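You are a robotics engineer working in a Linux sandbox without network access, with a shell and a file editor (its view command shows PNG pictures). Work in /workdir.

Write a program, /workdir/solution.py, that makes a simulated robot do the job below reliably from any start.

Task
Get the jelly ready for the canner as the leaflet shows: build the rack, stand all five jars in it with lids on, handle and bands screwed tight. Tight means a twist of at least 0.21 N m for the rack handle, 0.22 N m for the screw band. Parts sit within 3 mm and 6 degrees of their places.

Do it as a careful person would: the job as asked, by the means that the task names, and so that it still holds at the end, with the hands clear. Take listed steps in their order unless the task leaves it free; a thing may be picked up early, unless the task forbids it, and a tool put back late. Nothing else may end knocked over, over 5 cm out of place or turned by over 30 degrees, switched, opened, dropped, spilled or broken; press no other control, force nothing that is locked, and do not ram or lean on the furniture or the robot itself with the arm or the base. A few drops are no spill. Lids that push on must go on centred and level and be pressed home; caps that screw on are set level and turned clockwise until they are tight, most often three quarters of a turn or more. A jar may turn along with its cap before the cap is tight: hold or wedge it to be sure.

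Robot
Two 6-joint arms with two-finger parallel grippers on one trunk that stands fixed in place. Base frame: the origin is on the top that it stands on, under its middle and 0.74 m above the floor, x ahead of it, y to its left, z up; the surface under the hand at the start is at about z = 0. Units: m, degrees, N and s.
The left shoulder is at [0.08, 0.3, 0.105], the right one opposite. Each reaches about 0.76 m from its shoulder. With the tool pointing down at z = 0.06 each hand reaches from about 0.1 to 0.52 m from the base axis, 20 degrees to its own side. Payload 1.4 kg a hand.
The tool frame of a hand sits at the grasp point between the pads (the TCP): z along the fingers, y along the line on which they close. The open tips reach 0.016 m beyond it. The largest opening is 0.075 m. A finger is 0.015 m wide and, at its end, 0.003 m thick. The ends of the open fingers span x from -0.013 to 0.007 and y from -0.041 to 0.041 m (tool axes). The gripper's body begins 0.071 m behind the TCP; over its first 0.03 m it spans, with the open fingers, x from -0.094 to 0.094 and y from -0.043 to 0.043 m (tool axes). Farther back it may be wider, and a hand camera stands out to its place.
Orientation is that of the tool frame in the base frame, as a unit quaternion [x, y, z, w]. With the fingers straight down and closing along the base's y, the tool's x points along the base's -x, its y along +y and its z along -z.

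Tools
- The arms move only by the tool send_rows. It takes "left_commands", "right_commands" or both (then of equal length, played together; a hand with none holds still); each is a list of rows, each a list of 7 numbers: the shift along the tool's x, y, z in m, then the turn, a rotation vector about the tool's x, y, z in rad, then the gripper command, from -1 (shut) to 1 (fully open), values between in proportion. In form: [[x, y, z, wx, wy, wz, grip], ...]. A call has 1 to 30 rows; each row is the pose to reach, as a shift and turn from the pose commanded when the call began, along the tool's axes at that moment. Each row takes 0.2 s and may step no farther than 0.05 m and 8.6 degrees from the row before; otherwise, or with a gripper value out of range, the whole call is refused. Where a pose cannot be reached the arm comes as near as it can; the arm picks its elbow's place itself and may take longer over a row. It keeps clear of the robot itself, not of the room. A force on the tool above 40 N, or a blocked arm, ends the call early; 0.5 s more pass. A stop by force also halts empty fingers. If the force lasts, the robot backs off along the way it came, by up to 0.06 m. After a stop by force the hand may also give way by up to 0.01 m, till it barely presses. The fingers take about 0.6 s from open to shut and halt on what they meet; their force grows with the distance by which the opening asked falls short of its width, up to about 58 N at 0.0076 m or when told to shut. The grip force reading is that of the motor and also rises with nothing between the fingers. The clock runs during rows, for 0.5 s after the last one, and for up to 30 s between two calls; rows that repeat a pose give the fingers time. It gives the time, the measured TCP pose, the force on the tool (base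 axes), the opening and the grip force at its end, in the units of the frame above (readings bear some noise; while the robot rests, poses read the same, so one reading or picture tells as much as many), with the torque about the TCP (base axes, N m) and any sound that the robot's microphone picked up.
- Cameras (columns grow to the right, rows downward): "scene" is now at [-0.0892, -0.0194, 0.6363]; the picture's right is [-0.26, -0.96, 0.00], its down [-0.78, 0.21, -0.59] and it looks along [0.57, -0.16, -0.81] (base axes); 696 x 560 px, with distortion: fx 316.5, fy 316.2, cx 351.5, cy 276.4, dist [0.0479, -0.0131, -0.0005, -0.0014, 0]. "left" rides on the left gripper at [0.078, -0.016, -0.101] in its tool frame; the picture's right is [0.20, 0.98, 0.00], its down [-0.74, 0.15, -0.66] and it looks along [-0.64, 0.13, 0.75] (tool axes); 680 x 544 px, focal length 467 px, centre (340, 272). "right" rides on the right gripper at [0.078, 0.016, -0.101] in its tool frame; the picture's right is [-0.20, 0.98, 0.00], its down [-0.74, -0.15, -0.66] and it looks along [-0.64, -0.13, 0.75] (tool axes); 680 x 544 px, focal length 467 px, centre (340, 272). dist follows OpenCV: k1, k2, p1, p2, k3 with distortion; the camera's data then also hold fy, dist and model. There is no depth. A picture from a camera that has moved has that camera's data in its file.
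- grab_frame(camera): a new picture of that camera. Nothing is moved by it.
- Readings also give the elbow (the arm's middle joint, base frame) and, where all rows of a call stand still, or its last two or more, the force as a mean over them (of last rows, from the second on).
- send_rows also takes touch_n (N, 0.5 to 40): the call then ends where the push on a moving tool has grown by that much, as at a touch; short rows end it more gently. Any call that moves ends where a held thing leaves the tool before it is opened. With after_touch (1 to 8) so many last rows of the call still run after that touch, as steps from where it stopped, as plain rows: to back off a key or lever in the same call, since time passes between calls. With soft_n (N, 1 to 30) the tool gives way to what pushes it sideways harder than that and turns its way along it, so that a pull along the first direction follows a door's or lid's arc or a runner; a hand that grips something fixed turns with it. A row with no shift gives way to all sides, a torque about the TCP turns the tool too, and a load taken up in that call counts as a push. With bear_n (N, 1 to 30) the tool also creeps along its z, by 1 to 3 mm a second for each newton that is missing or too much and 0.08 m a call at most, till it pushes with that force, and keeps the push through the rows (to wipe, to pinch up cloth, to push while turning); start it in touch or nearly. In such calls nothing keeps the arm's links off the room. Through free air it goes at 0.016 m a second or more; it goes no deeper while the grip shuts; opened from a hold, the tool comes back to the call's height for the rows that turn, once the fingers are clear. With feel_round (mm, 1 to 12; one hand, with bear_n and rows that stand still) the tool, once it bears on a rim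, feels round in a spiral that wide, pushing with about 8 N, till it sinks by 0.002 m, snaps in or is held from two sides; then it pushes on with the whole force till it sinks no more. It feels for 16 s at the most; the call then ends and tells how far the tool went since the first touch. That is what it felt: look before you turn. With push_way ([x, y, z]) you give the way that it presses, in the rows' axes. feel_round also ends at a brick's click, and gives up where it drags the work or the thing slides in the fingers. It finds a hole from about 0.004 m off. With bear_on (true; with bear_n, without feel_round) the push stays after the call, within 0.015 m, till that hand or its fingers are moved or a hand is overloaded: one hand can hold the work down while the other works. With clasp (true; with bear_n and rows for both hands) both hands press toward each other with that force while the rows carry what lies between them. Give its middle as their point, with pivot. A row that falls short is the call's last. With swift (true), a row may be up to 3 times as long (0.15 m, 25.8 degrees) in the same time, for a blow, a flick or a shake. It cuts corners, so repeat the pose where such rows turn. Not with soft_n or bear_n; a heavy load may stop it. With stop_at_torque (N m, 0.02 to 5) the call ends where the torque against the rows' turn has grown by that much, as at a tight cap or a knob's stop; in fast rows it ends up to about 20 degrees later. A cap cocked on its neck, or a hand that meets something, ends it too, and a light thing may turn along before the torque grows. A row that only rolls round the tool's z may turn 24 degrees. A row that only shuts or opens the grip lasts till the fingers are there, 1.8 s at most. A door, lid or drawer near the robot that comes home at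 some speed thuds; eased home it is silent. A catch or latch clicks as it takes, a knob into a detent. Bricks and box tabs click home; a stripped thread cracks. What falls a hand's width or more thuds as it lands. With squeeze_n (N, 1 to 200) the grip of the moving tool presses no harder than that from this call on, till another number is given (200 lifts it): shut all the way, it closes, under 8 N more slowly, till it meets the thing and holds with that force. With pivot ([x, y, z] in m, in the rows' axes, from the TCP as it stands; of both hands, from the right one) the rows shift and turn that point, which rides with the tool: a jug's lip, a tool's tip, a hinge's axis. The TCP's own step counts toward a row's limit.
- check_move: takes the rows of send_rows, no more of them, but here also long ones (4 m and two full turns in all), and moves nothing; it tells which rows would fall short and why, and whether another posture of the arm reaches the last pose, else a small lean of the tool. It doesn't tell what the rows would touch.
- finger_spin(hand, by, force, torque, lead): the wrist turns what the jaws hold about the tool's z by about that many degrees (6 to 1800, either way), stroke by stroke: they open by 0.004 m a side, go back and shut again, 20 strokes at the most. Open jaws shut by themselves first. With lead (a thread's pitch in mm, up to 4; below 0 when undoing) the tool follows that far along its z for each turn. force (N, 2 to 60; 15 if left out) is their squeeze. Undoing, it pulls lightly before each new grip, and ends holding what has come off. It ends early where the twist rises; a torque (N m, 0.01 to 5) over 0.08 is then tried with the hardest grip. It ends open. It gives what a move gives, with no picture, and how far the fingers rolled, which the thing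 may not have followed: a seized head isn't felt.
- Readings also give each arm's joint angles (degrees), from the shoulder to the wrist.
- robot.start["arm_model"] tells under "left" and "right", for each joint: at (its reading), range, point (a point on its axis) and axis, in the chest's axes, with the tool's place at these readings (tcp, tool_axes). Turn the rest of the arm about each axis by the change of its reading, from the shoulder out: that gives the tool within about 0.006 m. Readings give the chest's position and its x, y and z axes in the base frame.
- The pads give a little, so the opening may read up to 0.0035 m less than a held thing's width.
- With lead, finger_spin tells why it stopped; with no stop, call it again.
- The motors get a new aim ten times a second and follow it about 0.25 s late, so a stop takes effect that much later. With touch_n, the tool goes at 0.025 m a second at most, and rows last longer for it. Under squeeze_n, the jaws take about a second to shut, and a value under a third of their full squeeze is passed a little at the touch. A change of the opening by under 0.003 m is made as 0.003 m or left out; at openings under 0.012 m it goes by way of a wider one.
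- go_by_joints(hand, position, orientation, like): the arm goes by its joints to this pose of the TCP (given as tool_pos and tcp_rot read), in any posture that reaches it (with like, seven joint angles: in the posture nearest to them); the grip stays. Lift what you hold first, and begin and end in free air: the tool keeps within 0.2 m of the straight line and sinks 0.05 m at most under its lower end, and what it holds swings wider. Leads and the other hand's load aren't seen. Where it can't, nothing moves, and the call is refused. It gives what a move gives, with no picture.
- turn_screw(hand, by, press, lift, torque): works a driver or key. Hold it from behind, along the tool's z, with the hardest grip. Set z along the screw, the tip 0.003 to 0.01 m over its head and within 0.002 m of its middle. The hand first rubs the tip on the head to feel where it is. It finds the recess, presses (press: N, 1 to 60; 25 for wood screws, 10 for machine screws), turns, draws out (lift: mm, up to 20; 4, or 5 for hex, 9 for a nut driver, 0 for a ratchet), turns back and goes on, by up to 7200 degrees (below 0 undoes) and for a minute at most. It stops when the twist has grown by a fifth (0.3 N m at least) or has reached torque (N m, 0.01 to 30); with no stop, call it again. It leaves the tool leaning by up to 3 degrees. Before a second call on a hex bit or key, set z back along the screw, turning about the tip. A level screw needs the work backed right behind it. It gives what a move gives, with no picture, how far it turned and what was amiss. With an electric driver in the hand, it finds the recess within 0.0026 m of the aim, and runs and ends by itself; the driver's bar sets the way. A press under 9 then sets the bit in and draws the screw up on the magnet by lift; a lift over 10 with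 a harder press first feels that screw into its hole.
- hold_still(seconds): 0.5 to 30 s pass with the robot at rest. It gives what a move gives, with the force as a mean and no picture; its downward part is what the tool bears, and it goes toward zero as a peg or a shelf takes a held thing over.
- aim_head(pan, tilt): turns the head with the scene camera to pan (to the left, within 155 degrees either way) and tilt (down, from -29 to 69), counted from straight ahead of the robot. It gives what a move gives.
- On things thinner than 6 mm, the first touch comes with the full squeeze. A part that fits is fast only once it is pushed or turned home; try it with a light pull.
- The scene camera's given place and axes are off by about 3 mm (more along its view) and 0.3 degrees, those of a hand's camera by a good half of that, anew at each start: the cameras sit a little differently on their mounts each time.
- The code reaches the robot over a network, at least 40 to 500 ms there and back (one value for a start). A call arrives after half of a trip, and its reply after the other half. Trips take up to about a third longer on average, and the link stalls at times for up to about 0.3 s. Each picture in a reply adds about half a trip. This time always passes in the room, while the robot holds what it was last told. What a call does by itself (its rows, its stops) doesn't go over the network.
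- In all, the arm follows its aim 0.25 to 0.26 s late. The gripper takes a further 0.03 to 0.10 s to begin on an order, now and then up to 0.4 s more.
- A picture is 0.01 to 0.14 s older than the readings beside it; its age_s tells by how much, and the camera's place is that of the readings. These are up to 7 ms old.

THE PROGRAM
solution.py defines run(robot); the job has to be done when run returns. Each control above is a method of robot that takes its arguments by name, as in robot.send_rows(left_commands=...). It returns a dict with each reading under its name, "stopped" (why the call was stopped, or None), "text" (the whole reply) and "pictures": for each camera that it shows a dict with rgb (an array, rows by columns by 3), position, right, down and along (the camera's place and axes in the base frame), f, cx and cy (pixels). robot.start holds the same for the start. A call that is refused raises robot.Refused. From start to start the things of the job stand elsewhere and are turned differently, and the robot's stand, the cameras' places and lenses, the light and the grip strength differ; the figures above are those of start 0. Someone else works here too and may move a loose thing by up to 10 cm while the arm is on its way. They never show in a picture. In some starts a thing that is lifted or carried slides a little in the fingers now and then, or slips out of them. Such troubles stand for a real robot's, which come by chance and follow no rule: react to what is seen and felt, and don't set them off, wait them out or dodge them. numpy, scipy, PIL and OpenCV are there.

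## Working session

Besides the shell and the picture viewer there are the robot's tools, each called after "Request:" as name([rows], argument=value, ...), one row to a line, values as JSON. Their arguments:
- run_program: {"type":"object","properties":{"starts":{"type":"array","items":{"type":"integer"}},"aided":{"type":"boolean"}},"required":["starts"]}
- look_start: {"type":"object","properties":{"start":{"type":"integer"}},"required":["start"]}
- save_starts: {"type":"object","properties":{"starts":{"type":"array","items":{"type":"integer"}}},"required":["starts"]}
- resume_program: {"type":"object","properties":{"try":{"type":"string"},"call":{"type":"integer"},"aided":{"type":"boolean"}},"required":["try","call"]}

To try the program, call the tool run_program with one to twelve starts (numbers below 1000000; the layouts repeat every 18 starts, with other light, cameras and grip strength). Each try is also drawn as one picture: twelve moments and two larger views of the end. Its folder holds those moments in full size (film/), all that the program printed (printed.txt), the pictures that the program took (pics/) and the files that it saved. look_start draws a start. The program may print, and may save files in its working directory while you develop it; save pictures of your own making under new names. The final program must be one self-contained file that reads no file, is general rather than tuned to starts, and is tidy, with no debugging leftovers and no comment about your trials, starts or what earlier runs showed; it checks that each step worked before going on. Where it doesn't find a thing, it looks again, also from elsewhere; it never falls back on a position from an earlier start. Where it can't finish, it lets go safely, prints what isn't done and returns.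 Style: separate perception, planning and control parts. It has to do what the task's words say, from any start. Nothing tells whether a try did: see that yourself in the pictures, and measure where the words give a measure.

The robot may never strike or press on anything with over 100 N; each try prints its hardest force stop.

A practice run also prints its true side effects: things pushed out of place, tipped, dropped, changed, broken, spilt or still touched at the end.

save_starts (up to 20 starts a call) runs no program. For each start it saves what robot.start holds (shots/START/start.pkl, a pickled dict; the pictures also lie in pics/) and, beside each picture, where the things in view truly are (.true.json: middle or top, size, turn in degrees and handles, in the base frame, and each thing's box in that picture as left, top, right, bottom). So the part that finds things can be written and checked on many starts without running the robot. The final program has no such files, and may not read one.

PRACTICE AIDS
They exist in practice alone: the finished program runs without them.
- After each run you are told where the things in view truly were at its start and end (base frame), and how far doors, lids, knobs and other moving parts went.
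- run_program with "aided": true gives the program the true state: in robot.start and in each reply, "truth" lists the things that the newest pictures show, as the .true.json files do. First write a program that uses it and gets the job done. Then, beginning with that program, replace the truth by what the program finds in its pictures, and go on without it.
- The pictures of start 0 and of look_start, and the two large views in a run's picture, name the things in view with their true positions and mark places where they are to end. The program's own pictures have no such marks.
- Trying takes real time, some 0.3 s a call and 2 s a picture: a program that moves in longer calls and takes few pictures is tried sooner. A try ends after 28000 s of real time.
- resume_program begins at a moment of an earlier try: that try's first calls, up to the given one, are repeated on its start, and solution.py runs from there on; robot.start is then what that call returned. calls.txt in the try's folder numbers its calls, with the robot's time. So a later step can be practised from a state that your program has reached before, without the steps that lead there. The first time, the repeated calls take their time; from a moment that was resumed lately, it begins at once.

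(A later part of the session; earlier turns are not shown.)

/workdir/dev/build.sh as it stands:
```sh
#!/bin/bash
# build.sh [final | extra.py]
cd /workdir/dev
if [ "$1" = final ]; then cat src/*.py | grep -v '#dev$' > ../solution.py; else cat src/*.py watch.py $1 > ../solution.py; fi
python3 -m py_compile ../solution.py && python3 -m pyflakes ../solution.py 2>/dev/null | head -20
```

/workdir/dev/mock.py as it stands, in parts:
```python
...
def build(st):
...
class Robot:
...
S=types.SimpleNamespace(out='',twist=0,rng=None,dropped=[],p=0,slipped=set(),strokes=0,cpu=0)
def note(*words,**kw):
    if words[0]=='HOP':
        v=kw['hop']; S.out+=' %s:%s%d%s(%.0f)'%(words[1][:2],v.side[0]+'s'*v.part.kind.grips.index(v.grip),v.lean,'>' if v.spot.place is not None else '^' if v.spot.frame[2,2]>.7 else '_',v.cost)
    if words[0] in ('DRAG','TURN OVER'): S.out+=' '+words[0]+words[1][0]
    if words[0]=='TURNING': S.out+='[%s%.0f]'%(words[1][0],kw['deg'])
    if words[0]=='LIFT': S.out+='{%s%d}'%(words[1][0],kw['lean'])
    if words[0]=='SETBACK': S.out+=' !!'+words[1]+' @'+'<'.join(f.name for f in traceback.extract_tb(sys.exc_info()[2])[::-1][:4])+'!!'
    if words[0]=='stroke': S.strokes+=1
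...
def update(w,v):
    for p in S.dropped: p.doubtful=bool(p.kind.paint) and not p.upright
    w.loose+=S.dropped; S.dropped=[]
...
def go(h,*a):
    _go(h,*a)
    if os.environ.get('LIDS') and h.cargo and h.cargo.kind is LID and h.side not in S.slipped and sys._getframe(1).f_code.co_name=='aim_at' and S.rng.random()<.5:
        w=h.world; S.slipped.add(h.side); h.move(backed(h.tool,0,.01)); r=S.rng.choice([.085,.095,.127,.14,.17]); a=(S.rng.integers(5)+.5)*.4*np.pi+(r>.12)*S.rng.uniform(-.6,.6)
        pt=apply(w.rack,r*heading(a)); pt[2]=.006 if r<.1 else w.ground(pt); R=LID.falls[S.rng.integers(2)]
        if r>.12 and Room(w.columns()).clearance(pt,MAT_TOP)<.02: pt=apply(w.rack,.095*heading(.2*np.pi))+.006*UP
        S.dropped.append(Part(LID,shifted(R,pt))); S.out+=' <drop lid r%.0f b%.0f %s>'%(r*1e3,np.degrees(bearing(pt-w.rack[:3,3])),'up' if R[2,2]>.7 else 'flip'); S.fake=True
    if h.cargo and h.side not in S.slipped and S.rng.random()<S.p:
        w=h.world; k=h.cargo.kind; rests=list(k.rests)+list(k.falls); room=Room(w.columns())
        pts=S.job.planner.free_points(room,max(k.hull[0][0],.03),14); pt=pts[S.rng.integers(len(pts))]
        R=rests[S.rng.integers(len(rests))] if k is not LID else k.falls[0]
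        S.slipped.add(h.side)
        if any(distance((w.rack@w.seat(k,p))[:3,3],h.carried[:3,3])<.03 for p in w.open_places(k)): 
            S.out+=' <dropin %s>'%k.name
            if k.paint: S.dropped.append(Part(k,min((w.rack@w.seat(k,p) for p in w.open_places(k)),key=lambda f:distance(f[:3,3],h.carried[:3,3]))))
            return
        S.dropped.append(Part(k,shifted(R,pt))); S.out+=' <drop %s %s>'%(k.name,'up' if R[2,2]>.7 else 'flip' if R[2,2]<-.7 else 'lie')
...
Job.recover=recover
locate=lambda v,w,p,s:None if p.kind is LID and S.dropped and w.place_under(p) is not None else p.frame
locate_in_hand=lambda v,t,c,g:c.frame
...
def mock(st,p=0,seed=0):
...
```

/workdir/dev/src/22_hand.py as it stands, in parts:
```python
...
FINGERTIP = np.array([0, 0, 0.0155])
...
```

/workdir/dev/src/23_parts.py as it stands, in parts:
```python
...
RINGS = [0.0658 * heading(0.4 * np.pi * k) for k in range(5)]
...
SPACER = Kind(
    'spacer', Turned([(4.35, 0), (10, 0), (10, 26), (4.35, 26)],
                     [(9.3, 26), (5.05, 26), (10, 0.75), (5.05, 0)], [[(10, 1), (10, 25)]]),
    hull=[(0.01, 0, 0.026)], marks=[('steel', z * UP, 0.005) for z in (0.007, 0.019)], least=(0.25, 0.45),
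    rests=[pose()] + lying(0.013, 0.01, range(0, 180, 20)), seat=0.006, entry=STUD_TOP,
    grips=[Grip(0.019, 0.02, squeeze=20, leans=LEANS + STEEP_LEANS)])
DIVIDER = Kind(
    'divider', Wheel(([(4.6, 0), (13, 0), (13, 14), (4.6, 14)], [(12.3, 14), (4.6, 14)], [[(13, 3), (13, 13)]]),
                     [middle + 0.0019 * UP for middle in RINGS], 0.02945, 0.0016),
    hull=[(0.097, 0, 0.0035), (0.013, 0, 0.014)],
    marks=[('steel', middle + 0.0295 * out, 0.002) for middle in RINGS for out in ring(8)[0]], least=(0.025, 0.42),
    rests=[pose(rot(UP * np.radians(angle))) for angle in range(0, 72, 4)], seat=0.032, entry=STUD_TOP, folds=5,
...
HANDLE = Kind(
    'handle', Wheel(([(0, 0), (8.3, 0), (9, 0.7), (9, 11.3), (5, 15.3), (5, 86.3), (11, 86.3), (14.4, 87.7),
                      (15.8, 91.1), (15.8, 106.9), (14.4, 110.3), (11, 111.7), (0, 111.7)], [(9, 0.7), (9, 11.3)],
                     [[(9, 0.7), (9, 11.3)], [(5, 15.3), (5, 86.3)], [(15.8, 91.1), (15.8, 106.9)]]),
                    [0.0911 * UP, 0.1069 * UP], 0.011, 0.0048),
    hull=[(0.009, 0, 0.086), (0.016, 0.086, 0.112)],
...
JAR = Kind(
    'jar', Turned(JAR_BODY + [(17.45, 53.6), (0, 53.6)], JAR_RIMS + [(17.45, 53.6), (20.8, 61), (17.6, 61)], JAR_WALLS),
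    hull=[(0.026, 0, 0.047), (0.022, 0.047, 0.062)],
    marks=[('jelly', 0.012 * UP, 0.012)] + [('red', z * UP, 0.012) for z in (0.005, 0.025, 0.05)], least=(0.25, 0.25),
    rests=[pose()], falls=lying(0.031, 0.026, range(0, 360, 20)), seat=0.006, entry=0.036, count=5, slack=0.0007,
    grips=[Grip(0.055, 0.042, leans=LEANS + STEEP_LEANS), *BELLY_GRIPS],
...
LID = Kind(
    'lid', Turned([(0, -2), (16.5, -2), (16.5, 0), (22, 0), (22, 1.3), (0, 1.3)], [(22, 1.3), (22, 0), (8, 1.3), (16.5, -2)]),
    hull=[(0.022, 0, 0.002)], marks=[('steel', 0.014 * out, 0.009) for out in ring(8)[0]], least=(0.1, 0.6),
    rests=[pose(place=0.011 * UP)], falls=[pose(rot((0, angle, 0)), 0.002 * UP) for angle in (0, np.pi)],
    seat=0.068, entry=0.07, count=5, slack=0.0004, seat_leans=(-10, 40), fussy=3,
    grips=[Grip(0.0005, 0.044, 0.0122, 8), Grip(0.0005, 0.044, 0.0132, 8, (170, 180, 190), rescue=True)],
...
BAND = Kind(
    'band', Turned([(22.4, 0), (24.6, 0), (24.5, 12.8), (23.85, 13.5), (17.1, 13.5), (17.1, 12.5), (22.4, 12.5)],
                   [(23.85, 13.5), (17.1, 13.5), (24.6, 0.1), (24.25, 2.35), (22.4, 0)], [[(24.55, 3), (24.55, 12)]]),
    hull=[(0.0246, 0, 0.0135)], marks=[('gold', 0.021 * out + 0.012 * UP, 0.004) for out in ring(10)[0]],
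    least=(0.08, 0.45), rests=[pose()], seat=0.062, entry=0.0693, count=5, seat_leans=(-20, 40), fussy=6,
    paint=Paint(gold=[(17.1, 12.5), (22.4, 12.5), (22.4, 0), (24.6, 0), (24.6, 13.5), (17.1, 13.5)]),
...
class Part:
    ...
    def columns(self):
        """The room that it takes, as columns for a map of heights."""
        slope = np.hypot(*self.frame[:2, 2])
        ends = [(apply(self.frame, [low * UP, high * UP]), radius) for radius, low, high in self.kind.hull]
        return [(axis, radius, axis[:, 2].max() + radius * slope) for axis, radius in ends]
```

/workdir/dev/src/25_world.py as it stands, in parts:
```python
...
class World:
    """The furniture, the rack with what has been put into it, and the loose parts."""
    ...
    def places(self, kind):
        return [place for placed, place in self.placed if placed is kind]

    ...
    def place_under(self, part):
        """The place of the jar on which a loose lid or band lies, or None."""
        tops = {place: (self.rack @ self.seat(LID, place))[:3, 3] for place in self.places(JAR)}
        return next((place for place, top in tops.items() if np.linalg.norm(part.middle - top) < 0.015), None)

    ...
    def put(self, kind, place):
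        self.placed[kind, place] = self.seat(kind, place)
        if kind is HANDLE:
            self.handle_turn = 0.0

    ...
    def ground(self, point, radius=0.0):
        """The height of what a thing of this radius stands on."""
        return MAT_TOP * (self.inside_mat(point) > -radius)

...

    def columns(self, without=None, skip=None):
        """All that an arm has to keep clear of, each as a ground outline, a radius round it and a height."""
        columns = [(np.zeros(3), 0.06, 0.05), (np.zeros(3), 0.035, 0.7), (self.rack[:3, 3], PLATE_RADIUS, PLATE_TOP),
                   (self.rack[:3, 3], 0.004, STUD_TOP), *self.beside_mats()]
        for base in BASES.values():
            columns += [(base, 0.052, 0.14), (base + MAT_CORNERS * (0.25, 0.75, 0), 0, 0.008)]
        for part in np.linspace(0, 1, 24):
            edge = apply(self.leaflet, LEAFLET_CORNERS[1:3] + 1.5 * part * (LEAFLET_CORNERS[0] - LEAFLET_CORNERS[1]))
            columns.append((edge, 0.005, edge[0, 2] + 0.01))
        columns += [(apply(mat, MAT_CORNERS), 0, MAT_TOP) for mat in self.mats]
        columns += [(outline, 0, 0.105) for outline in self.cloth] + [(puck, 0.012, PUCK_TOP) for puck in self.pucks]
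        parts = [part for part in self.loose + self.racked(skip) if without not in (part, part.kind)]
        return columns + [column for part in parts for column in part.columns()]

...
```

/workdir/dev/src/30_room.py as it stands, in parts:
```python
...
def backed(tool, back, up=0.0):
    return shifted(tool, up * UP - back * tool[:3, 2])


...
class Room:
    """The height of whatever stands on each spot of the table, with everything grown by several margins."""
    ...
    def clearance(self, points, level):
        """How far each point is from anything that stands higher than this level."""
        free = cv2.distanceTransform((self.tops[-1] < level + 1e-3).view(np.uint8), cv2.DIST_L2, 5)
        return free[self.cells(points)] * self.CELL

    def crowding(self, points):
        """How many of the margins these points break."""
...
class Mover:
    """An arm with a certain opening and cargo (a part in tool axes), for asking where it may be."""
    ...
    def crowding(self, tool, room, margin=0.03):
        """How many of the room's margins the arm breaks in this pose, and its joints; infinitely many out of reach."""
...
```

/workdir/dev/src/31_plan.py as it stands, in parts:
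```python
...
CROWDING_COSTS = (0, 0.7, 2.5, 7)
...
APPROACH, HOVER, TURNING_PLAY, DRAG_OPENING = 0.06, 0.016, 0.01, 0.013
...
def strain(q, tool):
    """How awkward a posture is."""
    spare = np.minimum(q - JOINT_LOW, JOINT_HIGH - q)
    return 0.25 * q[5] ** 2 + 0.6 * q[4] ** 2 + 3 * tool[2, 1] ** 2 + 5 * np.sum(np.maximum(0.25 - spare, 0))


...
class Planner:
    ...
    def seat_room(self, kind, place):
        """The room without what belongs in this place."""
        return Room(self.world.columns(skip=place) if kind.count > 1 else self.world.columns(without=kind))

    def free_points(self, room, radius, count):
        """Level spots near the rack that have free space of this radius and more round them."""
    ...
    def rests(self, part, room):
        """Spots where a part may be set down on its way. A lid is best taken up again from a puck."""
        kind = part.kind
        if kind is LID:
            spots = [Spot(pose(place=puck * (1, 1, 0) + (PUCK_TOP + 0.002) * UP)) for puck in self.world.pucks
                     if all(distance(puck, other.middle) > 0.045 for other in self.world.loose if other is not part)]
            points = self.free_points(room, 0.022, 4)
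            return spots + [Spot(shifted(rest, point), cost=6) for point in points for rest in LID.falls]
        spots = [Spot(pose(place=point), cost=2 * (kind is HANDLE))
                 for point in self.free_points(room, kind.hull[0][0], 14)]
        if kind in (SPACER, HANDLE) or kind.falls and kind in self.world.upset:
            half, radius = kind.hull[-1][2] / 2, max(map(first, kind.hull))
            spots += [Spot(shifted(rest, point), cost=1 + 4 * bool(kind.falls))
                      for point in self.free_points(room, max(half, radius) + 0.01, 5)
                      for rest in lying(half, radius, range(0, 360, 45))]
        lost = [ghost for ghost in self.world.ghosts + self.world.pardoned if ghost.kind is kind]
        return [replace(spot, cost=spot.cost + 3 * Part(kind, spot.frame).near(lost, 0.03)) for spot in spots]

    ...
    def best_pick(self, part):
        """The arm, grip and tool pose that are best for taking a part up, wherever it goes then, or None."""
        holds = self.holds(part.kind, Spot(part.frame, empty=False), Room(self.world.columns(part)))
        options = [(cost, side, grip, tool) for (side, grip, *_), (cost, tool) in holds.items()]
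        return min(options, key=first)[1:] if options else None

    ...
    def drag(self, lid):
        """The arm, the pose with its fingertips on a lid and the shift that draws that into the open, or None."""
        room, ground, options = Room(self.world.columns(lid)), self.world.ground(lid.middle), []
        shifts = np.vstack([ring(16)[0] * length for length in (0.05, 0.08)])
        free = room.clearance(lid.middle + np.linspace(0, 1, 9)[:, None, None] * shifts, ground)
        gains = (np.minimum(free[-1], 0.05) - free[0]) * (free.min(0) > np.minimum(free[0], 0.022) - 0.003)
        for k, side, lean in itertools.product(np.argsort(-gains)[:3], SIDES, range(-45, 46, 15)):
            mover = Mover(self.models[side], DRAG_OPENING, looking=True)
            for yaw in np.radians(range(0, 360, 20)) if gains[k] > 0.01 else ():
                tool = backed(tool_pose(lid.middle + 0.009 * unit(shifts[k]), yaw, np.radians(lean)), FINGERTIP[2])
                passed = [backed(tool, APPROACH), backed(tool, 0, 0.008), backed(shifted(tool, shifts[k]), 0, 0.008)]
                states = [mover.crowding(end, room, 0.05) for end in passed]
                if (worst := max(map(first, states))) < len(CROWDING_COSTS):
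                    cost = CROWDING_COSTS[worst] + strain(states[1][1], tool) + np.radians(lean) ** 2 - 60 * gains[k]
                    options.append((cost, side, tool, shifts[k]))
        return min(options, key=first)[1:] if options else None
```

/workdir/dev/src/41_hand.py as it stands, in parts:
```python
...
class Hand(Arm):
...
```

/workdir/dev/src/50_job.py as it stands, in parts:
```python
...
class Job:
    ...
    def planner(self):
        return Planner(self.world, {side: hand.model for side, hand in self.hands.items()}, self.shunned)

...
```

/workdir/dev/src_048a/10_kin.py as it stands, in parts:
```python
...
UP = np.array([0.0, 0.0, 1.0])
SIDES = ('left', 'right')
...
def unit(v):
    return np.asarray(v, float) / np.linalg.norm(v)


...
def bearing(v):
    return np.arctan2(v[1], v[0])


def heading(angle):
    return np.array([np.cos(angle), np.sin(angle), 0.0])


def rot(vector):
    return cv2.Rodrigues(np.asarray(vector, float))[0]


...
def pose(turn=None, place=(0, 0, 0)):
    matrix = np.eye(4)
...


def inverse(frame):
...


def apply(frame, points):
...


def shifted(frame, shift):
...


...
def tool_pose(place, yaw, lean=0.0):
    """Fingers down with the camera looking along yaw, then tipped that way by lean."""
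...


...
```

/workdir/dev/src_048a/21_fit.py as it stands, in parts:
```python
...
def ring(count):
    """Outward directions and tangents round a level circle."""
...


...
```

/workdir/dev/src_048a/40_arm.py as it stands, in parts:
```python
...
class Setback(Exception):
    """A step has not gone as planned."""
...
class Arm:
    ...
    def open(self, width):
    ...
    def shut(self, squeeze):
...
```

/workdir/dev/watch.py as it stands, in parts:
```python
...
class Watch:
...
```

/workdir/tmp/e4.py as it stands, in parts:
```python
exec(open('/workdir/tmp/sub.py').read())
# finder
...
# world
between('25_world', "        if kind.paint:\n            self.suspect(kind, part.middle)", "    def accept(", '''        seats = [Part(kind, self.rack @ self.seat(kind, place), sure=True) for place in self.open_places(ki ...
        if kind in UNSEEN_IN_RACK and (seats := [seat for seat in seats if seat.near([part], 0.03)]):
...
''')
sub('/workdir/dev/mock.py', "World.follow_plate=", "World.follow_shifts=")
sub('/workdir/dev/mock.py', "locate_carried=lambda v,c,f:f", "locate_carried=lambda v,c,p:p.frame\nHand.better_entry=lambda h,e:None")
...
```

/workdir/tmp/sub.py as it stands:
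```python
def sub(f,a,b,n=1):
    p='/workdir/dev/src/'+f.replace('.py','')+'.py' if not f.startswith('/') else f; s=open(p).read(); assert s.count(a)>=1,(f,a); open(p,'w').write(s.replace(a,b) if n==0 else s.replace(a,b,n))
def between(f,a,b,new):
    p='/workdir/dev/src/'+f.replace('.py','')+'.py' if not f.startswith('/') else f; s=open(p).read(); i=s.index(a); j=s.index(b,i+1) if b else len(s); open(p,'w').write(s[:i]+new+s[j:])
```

```bash
cd /workdir && cat > tmp/dr.py <<'EOF'
import sys; args=sys.argv[1:]; sys.argv=sys.argv[:1]
exec(open('/workdir/dev/mock.py').read())
def setup(st):
    job=Job(Robot()); World.update=real_update; w=build(st); job.world.__dict__.update(w.__dict__); w=job.world
    w.loose=[p for p in w.loose if p.kind in (LID,BAND)]
    for k in (SPACER,DIVIDER,HANDLE): w.put(k,0)
    [w.put(JAR,k) for k in range(5)]; w.upset.add(LID); return job,w
for st in map(int,args):
    job,w=setup(st); print('layout',st,'rack',(w.rack[:3,3]*1e3).round(),'leaflet',(w.leaflet[:3,3]*1e3).round(),'mats',[(m[:2,3]*1e3).round() for m in w.mats])
    for k in range(5):
        a=(k+.5)*.4*np.pi; out=[]
        for r in (.085,.095,.108,.127):
            pt=apply(w.rack,r*heading(a)); pt[2]=.006 if r<.11 else w.ground(pt); lid=Part(LID,shifted(LID.falls[0],pt)); w.loose.append(lid)
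            pick=job.planner.best_pick(lid); t=time.time(); d=job.planner.drag(lid); s='r%.0f %s'%(r*1e3,'P' if pick else '-')
            if d:
                lid.frame=shifted(LID.falls[0],(pt+d[2])*(1,1,0)+w.ground(pt+d[2])*UP)
                s+=' D%s lean%.0f %.0f@%.0f %s'%(d[0][0],np.degrees(np.arccos(-d[1][2,2])),np.linalg.norm(d[2])*1e3,np.degrees(bearing(d[2])),'P' if job.planner.best_pick(lid) else '-')
            out.append('%-28s'%s); w.loose.remove(lid)
        print('  b%4.0f'%np.degrees(bearing(pt-w.rack[:3,3])),*out,flush=True)
EOF
python3 tmp/dr.py 0 2 > tmp/m1.txt 2>&1 & python3 tmp/dr.py 3 8 > tmp/m2.txt 2>&1; wait; cat tmp/m1.txt tmp/m2.txt
```

```text
layout 0 rack [ 323. -195.    0.] leaflet [ 543. -210.    0.] mats [array([ 363., -475.]), array([358., 112.])]
  b 134 r85 -                        r95 -                        r108 P Dr lean15 50@146 P    r127 P Dr lean0 50@146 P    
  b-154 r85 -                        r95 -                        r108 - Dr lean15 50@-146 P   r127 P Dr lean30 50@-146 P  
  b -82 r85 -                        r95 -                        r108 P Dr lean15 50@-11 P    r127 P Dr lean0 80@11 P     
  b -10 r85 -                        r95 -                        r108 P Dr lean0 50@-34 P     r127 P Dr lean0 50@-56 P    
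  b  62 r85 -                        r95 - Dl lean30 50@56 P      r108 P Dl lean15 50@34 P     r127 P Dr lean0 50@11 P     
layout 2 rack [ 348. -125.    0.] leaflet [ 535. -163.    0.] mats [array([ 353., -413.]), array([360., 165.])]
  b 124 r85 -                        r95 - Dl lean45 50@146 P     r108 P Dr lean15 80@169 P    r127 P Dl lean30 80@-169 P  
  b-164 r85 -                        r95 - Dr lean45 80@-169 P    r108 P Dr lean15 50@-169 P   r127 P Dl lean15 50@169 P   
  b -92 r85 -                        r95 -                        r108 P Dr lean45 80@-11 P    r127 P Dr lean15 80@169 P   
  b -20 r85 -                        r95 -                        r108 P Dr lean0 50@-56 P     r127 P Dr lean30 50@-79 P   
  b  52 r85 -                        r95 -                        r108 P Dl lean45 50@34 P     r127 P Dl lean30 50@11 P    
layout 3 rack [368. 187.   0.] leaflet [525. 170.   0.] mats [array([ 358., -128.]), array([358., 457.])]
  b  29 r85 -                        r95 -                        r108 - Dl lean0 50@79 P      r127 -                      
  b 101 r85 -                        r95 -                        r108 P Dl lean30 80@-169 P   r127 P Dl lean0 80@-169 P   
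  b 173 r85 -                        r95 - Dl lean45 80@-169 P    r108 P Dl lean30 50@-169 P   r127 P Dl lean0 50@169 P    
  b-115 r85 -                        r95 - Dl lean15 80@-146 P    r108 P Dr lean45 50@-146 P   r127 P Dl lean0 50@-169 P   
  b -43 r85 -                        r95 -                        r108 - Dr lean45 50@-56 P    r127 P Dr lean30 50@-79 P   
layout 8 rack [353. 260.   0.] leaflet [550. 272.   0.] mats [array([370., -33.]), array([370., 562.])]
  b  33 r85 -                        r95 -                        r108 P Dl lean0 50@56 P      r127 P Dl lean15 50@56 P    
  b 105 r85 -                        r95 - Dl lean30 50@124 P     r108 P Dl lean0 50@146 P     r127 P Dl lean0 80@-169 P   
  b 177 r85 -                        r95 -                        r108 - Dl lean0 50@-169 P    r127 P Dl lean15 50@124 P   
  b-111 r85 -                        r95 -                        r108 P Dl lean15 50@-169 P   r127 P Dl lean0 80@169 P    
  b -39 r85 -                        r95 -                        r108 P Dl lean0 50@-34 P     r127 P Dl lean0 50@-34 P    
```

```bash
cd /workdir && cat > tmp/e5.py <<'EOF'
exec(open('/workdir/tmp/sub.py').read())
sub('25_world', "def columns(self, without=None, skip=None):", "def columns(self, *without, skip=None):")
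sub('25_world', "if without not in (part, part.kind)]", "if not {part, part.kind} & set(without)]")
sub('31_plan', "self.world.columns(without=kind)", "self.world.columns(kind)")
sub('31_plan', "self.free_points(room, 0.022, 4)", "self.free_points(room, 0.022, 12)")
between('31_plan', "        room, ground, options = Room(self.world.columns(lid))", None, '''        world, options = self.world, []
        rings = [(middle, 0.031, JAR.entry) for middle in apply(world.rack @ world.placed[DIVIDER, 0], RINGS)]
        room = Room(world.columns(lid, DIVIDER) + rings)
        shifts = np.vstack([ring(24)[0] * length for length in (0.05, 0.07)])
        ways = lid.middle + np.linspace(0, 1, 9)[:, None, None] * shifts
        free = np.minimum(room.clearance(ways, world.ground(lid.middle)), 0.045)
        gains = (free.mean(0) - free[0]) * (free.min(0) > np.minimum(free[0], 0.022) - 0.003)
        for k, side, lean, edge in itertools.product(np.argsort(-gains)[:4], SIDES, range(-45, 46, 15), (0.007, 0.014)):
            mover = Mover(self.models[side], DRAG_OPENING)
            for yaw in np.radians(range(0, 360, 20)) if gains[k] > 0.004 else ():
                tool = backed(tool_pose(lid.middle + edge * unit(shifts[k]), yaw, np.radians(lean)), FINGERTIP[2])
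                passed = [backed(tool, APPROACH), backed(tool, 0, 0.008), backed(shifted(tool, shifts[k]), 0, 0.008)]
                states = [mover.crowding(end, room, 0.05) for end in passed]
                if (worst := max(map(first, states))) < len(CROWDING_COSTS):
                    cost = CROWDING_COSTS[worst] + strain(states[1][1], tool) + np.radians(lean) ** 2
                    options.append((cost + 100 * (edge - gains[k]), side, tool, shifts[k]))
        return min(options, key=first)[1:] if options else None
''')
EOF
python3 tmp/e5.py; grep -n "columns(" dev/src/*.py | grep -v "columns()" | cut -c1-150; time (python3 tmp/dr.py 0 > tmp/m1.txt 2>&1 & python3 tmp/dr.py 3 > tmp/m2.txt 2>&1; wait); cat tmp/m1.txt tmp/m2.txt
```

```text
dev/src/23_parts.py:155:    def columns(self):
dev/src/25_world.py:170:    def columns(self, *without, skip=None):
dev/src/31_plan.py:135:        return Room(self.world.columns(skip=place) if kind.count > 1 else self.world.columns(kind))
dev/src/31_plan.py:199:        rooms = {part: Room(self.world.columns(part)) for part in parts}
dev/src/31_plan.py:290:        holds = self.holds(part.kind, Spot(part.frame, empty=False), Room(self.world.columns(part)))
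dev/src/31_plan.py:314:        room = Room(world.columns(lid, DIVIDER) + rings)
dev/src/41_hand.py:114:            room = Room(self.world.columns(part))
layout 0 rack [ 323. -195.    0.] leaflet [ 543. -210.    0.] mats [array([ 363., -475.]), array([358., 112.])]
  b 134 r85 - Dr lean0 70@142 P      r95 - Dr lean15 70@142 P     r108 P Dr lean0 70@142 P     r127 P Dr lean0 70@142 P    
  b-154 r85 - Dr lean15 70@-128 P    r95 - Dr lean15 70@-128 P    r108 - Dr lean30 70@-128 P   r127 P Dr lean30 70@-128 P  
  b -82 r85 - Dr lean15 70@-38 P     r95 - Dr lean30 70@-22 P     r108 P Dr lean0 70@-8 P      r127 P                      
  b -10 r85 - Dr lean15 70@-22 P     r95 - Dr lean15 70@-8 P      r108 P Dr lean15 70@-38 P    r127 P Dr lean15 70@-53 P   
  b  62 r85 - Dl lean30 70@53 P      r95 - Dr lean15 70@38 P      r108 P Dr lean0 70@22 P      r127 P Dr lean0 70@7 P      
layout 3 rack [368. 187.   0.] leaflet [525. 170.   0.] mats [array([ 358., -128.]), array([358., 457.])]
  b  29 r85 - Dl lean15 70@53 P      r95 - Dl lean15 70@68 P      r108 - Dl lean15 50@68 P     r127 - Dl lean15 50@112 P   
  b 101 r85 - Dl lean0 70@158 P      r95 - Dl lean15 70@158 P     r108 P Dl lean0 70@172 P     r127 P Dl lean0 70@-158 P   
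  b 173 r85 - Dr lean30 70@172 P     r95 - Dr lean30 70@172 P     r108 P Dl lean15 70@172 P    r127 P Dl lean15 70@-158 P  
  b-115 r85 - Dl lean0 70@-142 P     r95 - Dl lean0 70@-128 P     r108 P Dl lean0 70@-142 P    r127 P Dl lean0 70@-172 P   
  b -43 r85 - Dl lean15 70@-53 P     r95 - Dl lean15 70@-53 P     r108 - Dl lean15 70@-68 P    r127 P Dl lean15 50@-83 P   
real	0m21.736s
user	0m42.411s
sys	0m0.284s
```

```bash
cd /workdir && cat > dev/inject.py <<'EOF'
_aim = Hand.aim_at
def aim_at(self, place, spin):
    w = self.world
    if self.cargo.kind is LID and len(w.places(LID)) >= 2 and not getattr(Watch, 'injected', False):
        Watch.injected = True
        rng = np.random.default_rng(int(abs(w.rack[0, 3]) * 1e7))
        mode = rng.choice(['none', 'level', 'flip'], p=[.2, .35, .45])
        seat = w.rack @ w.seat(LID, place) @ spin; out = unit((seat - w.rack)[:3, 3] * (1, 1, 0)); room = Room(w.columns())
        for k in range(3000 * (mode != 'none')):
            at = seat[:3, 3] + out * rng.uniform(0.02, 0.09) + np.cross(UP, out) * rng.uniform(-.05, .05) + UP * rng.uniform(.015, .05 + k * 3e-5)
            turn = rot(heading(rng.uniform(0, 7)) * np.radians(rng.uniform(100, 150) if mode == 'flip' else rng.uniform(0, 45))) @ rot(UP * rng.uniform(0, 7) * (mode == 'flip'))
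            tool = pose(turn @ seat[:3, :3], at) @ inverse(self.cargo.frame)
            if self.mover.crowding(tool, room, .1)[0] == 0:
                self.go(tool); note('INJECT', mode, at=self.carried); self.open(.062); self.shut(8); raise Setback('injected drop')
    return _aim(self, place, spin)
Hand.aim_at = aim_at
EOF
python3 - <<'EOF'
exec(open('/workdir/tmp/sub.py').read())
M='/workdir/dev/mock.py'
sub(M,"locate=lambda v,w,p,s:None if p.kind is LID and S.dropped and w.place_under(p) is not None else p.frame","locate=lambda v,w,p,s:None if p.kind is LID and os.environ.get('LIDS') and w.place_under(p) is not None else p.frame")
sub(M,"S.rng.random()<.5:","S.rng.random()<.35:")
EOF
(LIDS=1 timeout 550 python3 dev/mock.py 0 0 2 7 > tmp/m1.txt 2>&1; python3 dev/mock.py 0.04 4 >> tmp/m1.txt 2>&1) & (LIDS=1 timeout 550 python3 dev/mock.py 0 3 5 8 > tmp/m2.txt 2>&1;  python3 dev/mock.py 0.04 1 >> tmp/m2.txt 2>&1); wait; cat tmp/m1.txt tmp/m2.txt | grep -v ^Setback | sed -e 's/!!the lid has slipped @see_cargo<aim_at<offer<put_in!!//g; s/!!the lid is not where it was @take<install<attempt!!/NW/g' | cut -c1-1500
```

```text
Not done: 5 band(s) not in the rack.
0  li:r0>(0) li:r10>(0) <drop lid r85 b134 flip>  li:r0>(3) NW li:r-10>(2) li:r30>(3) li:l30>(4) DRAGr TURN OVERr li:l0^(4) li:r0>(1) <drop lid r170 b137 flip>  li:r20>(6) NW TURN OVERr li:l0^(5) li:r10>(2) <drop lid r85 b-10 up>  li:r0>(7) NW DRAGr li:r-10>(4) | sim 748 cpu 30 routes 71 legs 97 worst 3 len 45.6 cpu 10
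Not done: 5 band(s) not in the rack.
2  li:r10>(0) <drop lid r85 b-164 up>  li:r0>(3) NW li:l-10>(1) li:l-10>(2) <drop lid r85 b52 up>  li:r-10>(4) NW li:r20>(2) li:l-10>(3) <drop lid r140 b-80 flip>  li:r10>(4) NW DRAGl li:r0>(2) DRAGl li:r10>(5) TURN OVERr li:r0>(2) | sim 602 cpu 21 routes 56 legs 84 worst 4 len 37.7 cpu 9
Not done: 5 band(s) not in the rack.
7  li:r0>(0) li:r10>(1) li:r-10>(1) <drop lid r95 b159 up>  li:r0>(3) NW li:r30>(3) li:r30>(4) <drop lid r170 b-74 up>  li:r0>(4) NW li:r10>(3) DRAGr li:r0>(4) | sim 374 cpu 13 routes 36 legs 51 worst 3 len 21.0 cpu 6
The rack is built and all five jars are sealed.
4  sp:r0>(1) di:r0>(1) ha:rs-60^(9) ha:r10>(0)[r150] ja:l-10>(1) ja:r40>(2) ja:l40>(2) ja:r30>(2) ja:l20^(3) ja:r0>(0) li:r10>(0) li:l-10>(1) li:r-10>(2) li:r30>(3) li:l0^(3) li:r10>(0) ba:r0>(0)[r90]{r10} ba:r0>(0)[r90]{r10} ba:r0>(1)[r90]{r-20} ba:l-10>(2)[r80]{r-20} ba:r-10>(5)[r90]{r40} | sim 1931 cpu 58 routes 115 legs 189 worst 4 len 58.6 cpu 24
Not done: 5 band(s) not in the rack.
3  li:l0>(0) <drop lid r85 b101 flip>  li:l10>(3) NW li:l-10>(1) <drop lid r127 b100 up>  li:l0>(2) NW li:l10>(2) <drop lid r140 b-142 up>  li:l20>(5) NW li:l-10>(2) li:l-10>(3) li:l0>(3) li:l0>(10) DRAGl TURN OVERl li:l0>(4) | sim 506 cpu 18 routes 52 legs 74 worst 3 len 28.5 cpu 6
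Not done: 5 band(s) not in the rack.
5  li:l0>(0) li:l0>(0) li:l0>(0) <drop lid r95 b114 up>  li:l10>(3) NW li:l-10>(1) <drop lid r85 b42 flip>  li:l10>(4) NW li:l0>(2) <drop lid r95 b-174 up>  li:l20>(4) NW DRAGl li:l-10>(5) DRAGl TURN OVERl li:l0>(4) <drop lid r170 b-46 flip>  li:l-10>(5) NW DRAGr li:l0>(5) TURN OVERl li:l20>(6) <drop lid r127 b-4 up>  li:l30>(8) NW li:l10^(16) li:l-10>(4) <drop lid r85 b42 flip>  li:l20>(9) NW DRAGl TURN OVERl li:l0>(6) | sim 1029 cpu 43 routes 102 legs 142 worst 3 len 64.4 cpu 15
Not done: 5 band(s) not in the rack.
8  li:l0>(0) <drop lid r95 b-39 flip>  li:l10>(3) NW li:l-10>(1) li:l-10>(1) li:l-10>(2) <drop lid r140 b159 up>  li:l0>(4) NW li:l30>(3) <drop lid r85 b33 flip>  li:l10>(5) NW li:l0>(4) DRAGl TURN OVERl li:l0>(3) DRAGl TURN OVERl li:l0>(4) <drop lid r170 b-61 up>  li:l20>(6) NW li:l0>(11) | sim 688 cpu 21 routes 70 legs 91 worst 3 len 40.1 cpu 6
The rack is built and all five jars are sealed.
1  sp:r-45^(7) sp:l0>(1) di:l30>(2) ha:rss90_(15) ha:r52^(9) ha:l10>(0)[l150] ja:l0>(0) ja:l10>(1) ja:l-10>(1) ja:l40>(2) <dropin jar> !!the jar has slipped @see_cargo<aim_at<offer<put_in!! exam6 ja:l-20>(4) li:l0>(0) li:l0>(0) li:l0>(0) li:l-10>(2) li:l0>(2) ba:l0>(0)[l90]{l10} ba:l0>(1)[l80]{l-20} ba:l0>(1)[l80]{l-10} ba:r0^(4) ba:l0>(1)[l80]{l10} ba:r-10^(5) ba:l0>(2)[l90]{l40} | sim 1948 cpu 74 routes 125 legs 196 worst 5 len 56.2 cpu 24
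```

```bash
cd /workdir && dev/build.sh inject.py && rm -rf dev/src_048a && cp -r dev/src dev/src_048
```

```text
(no output)
```

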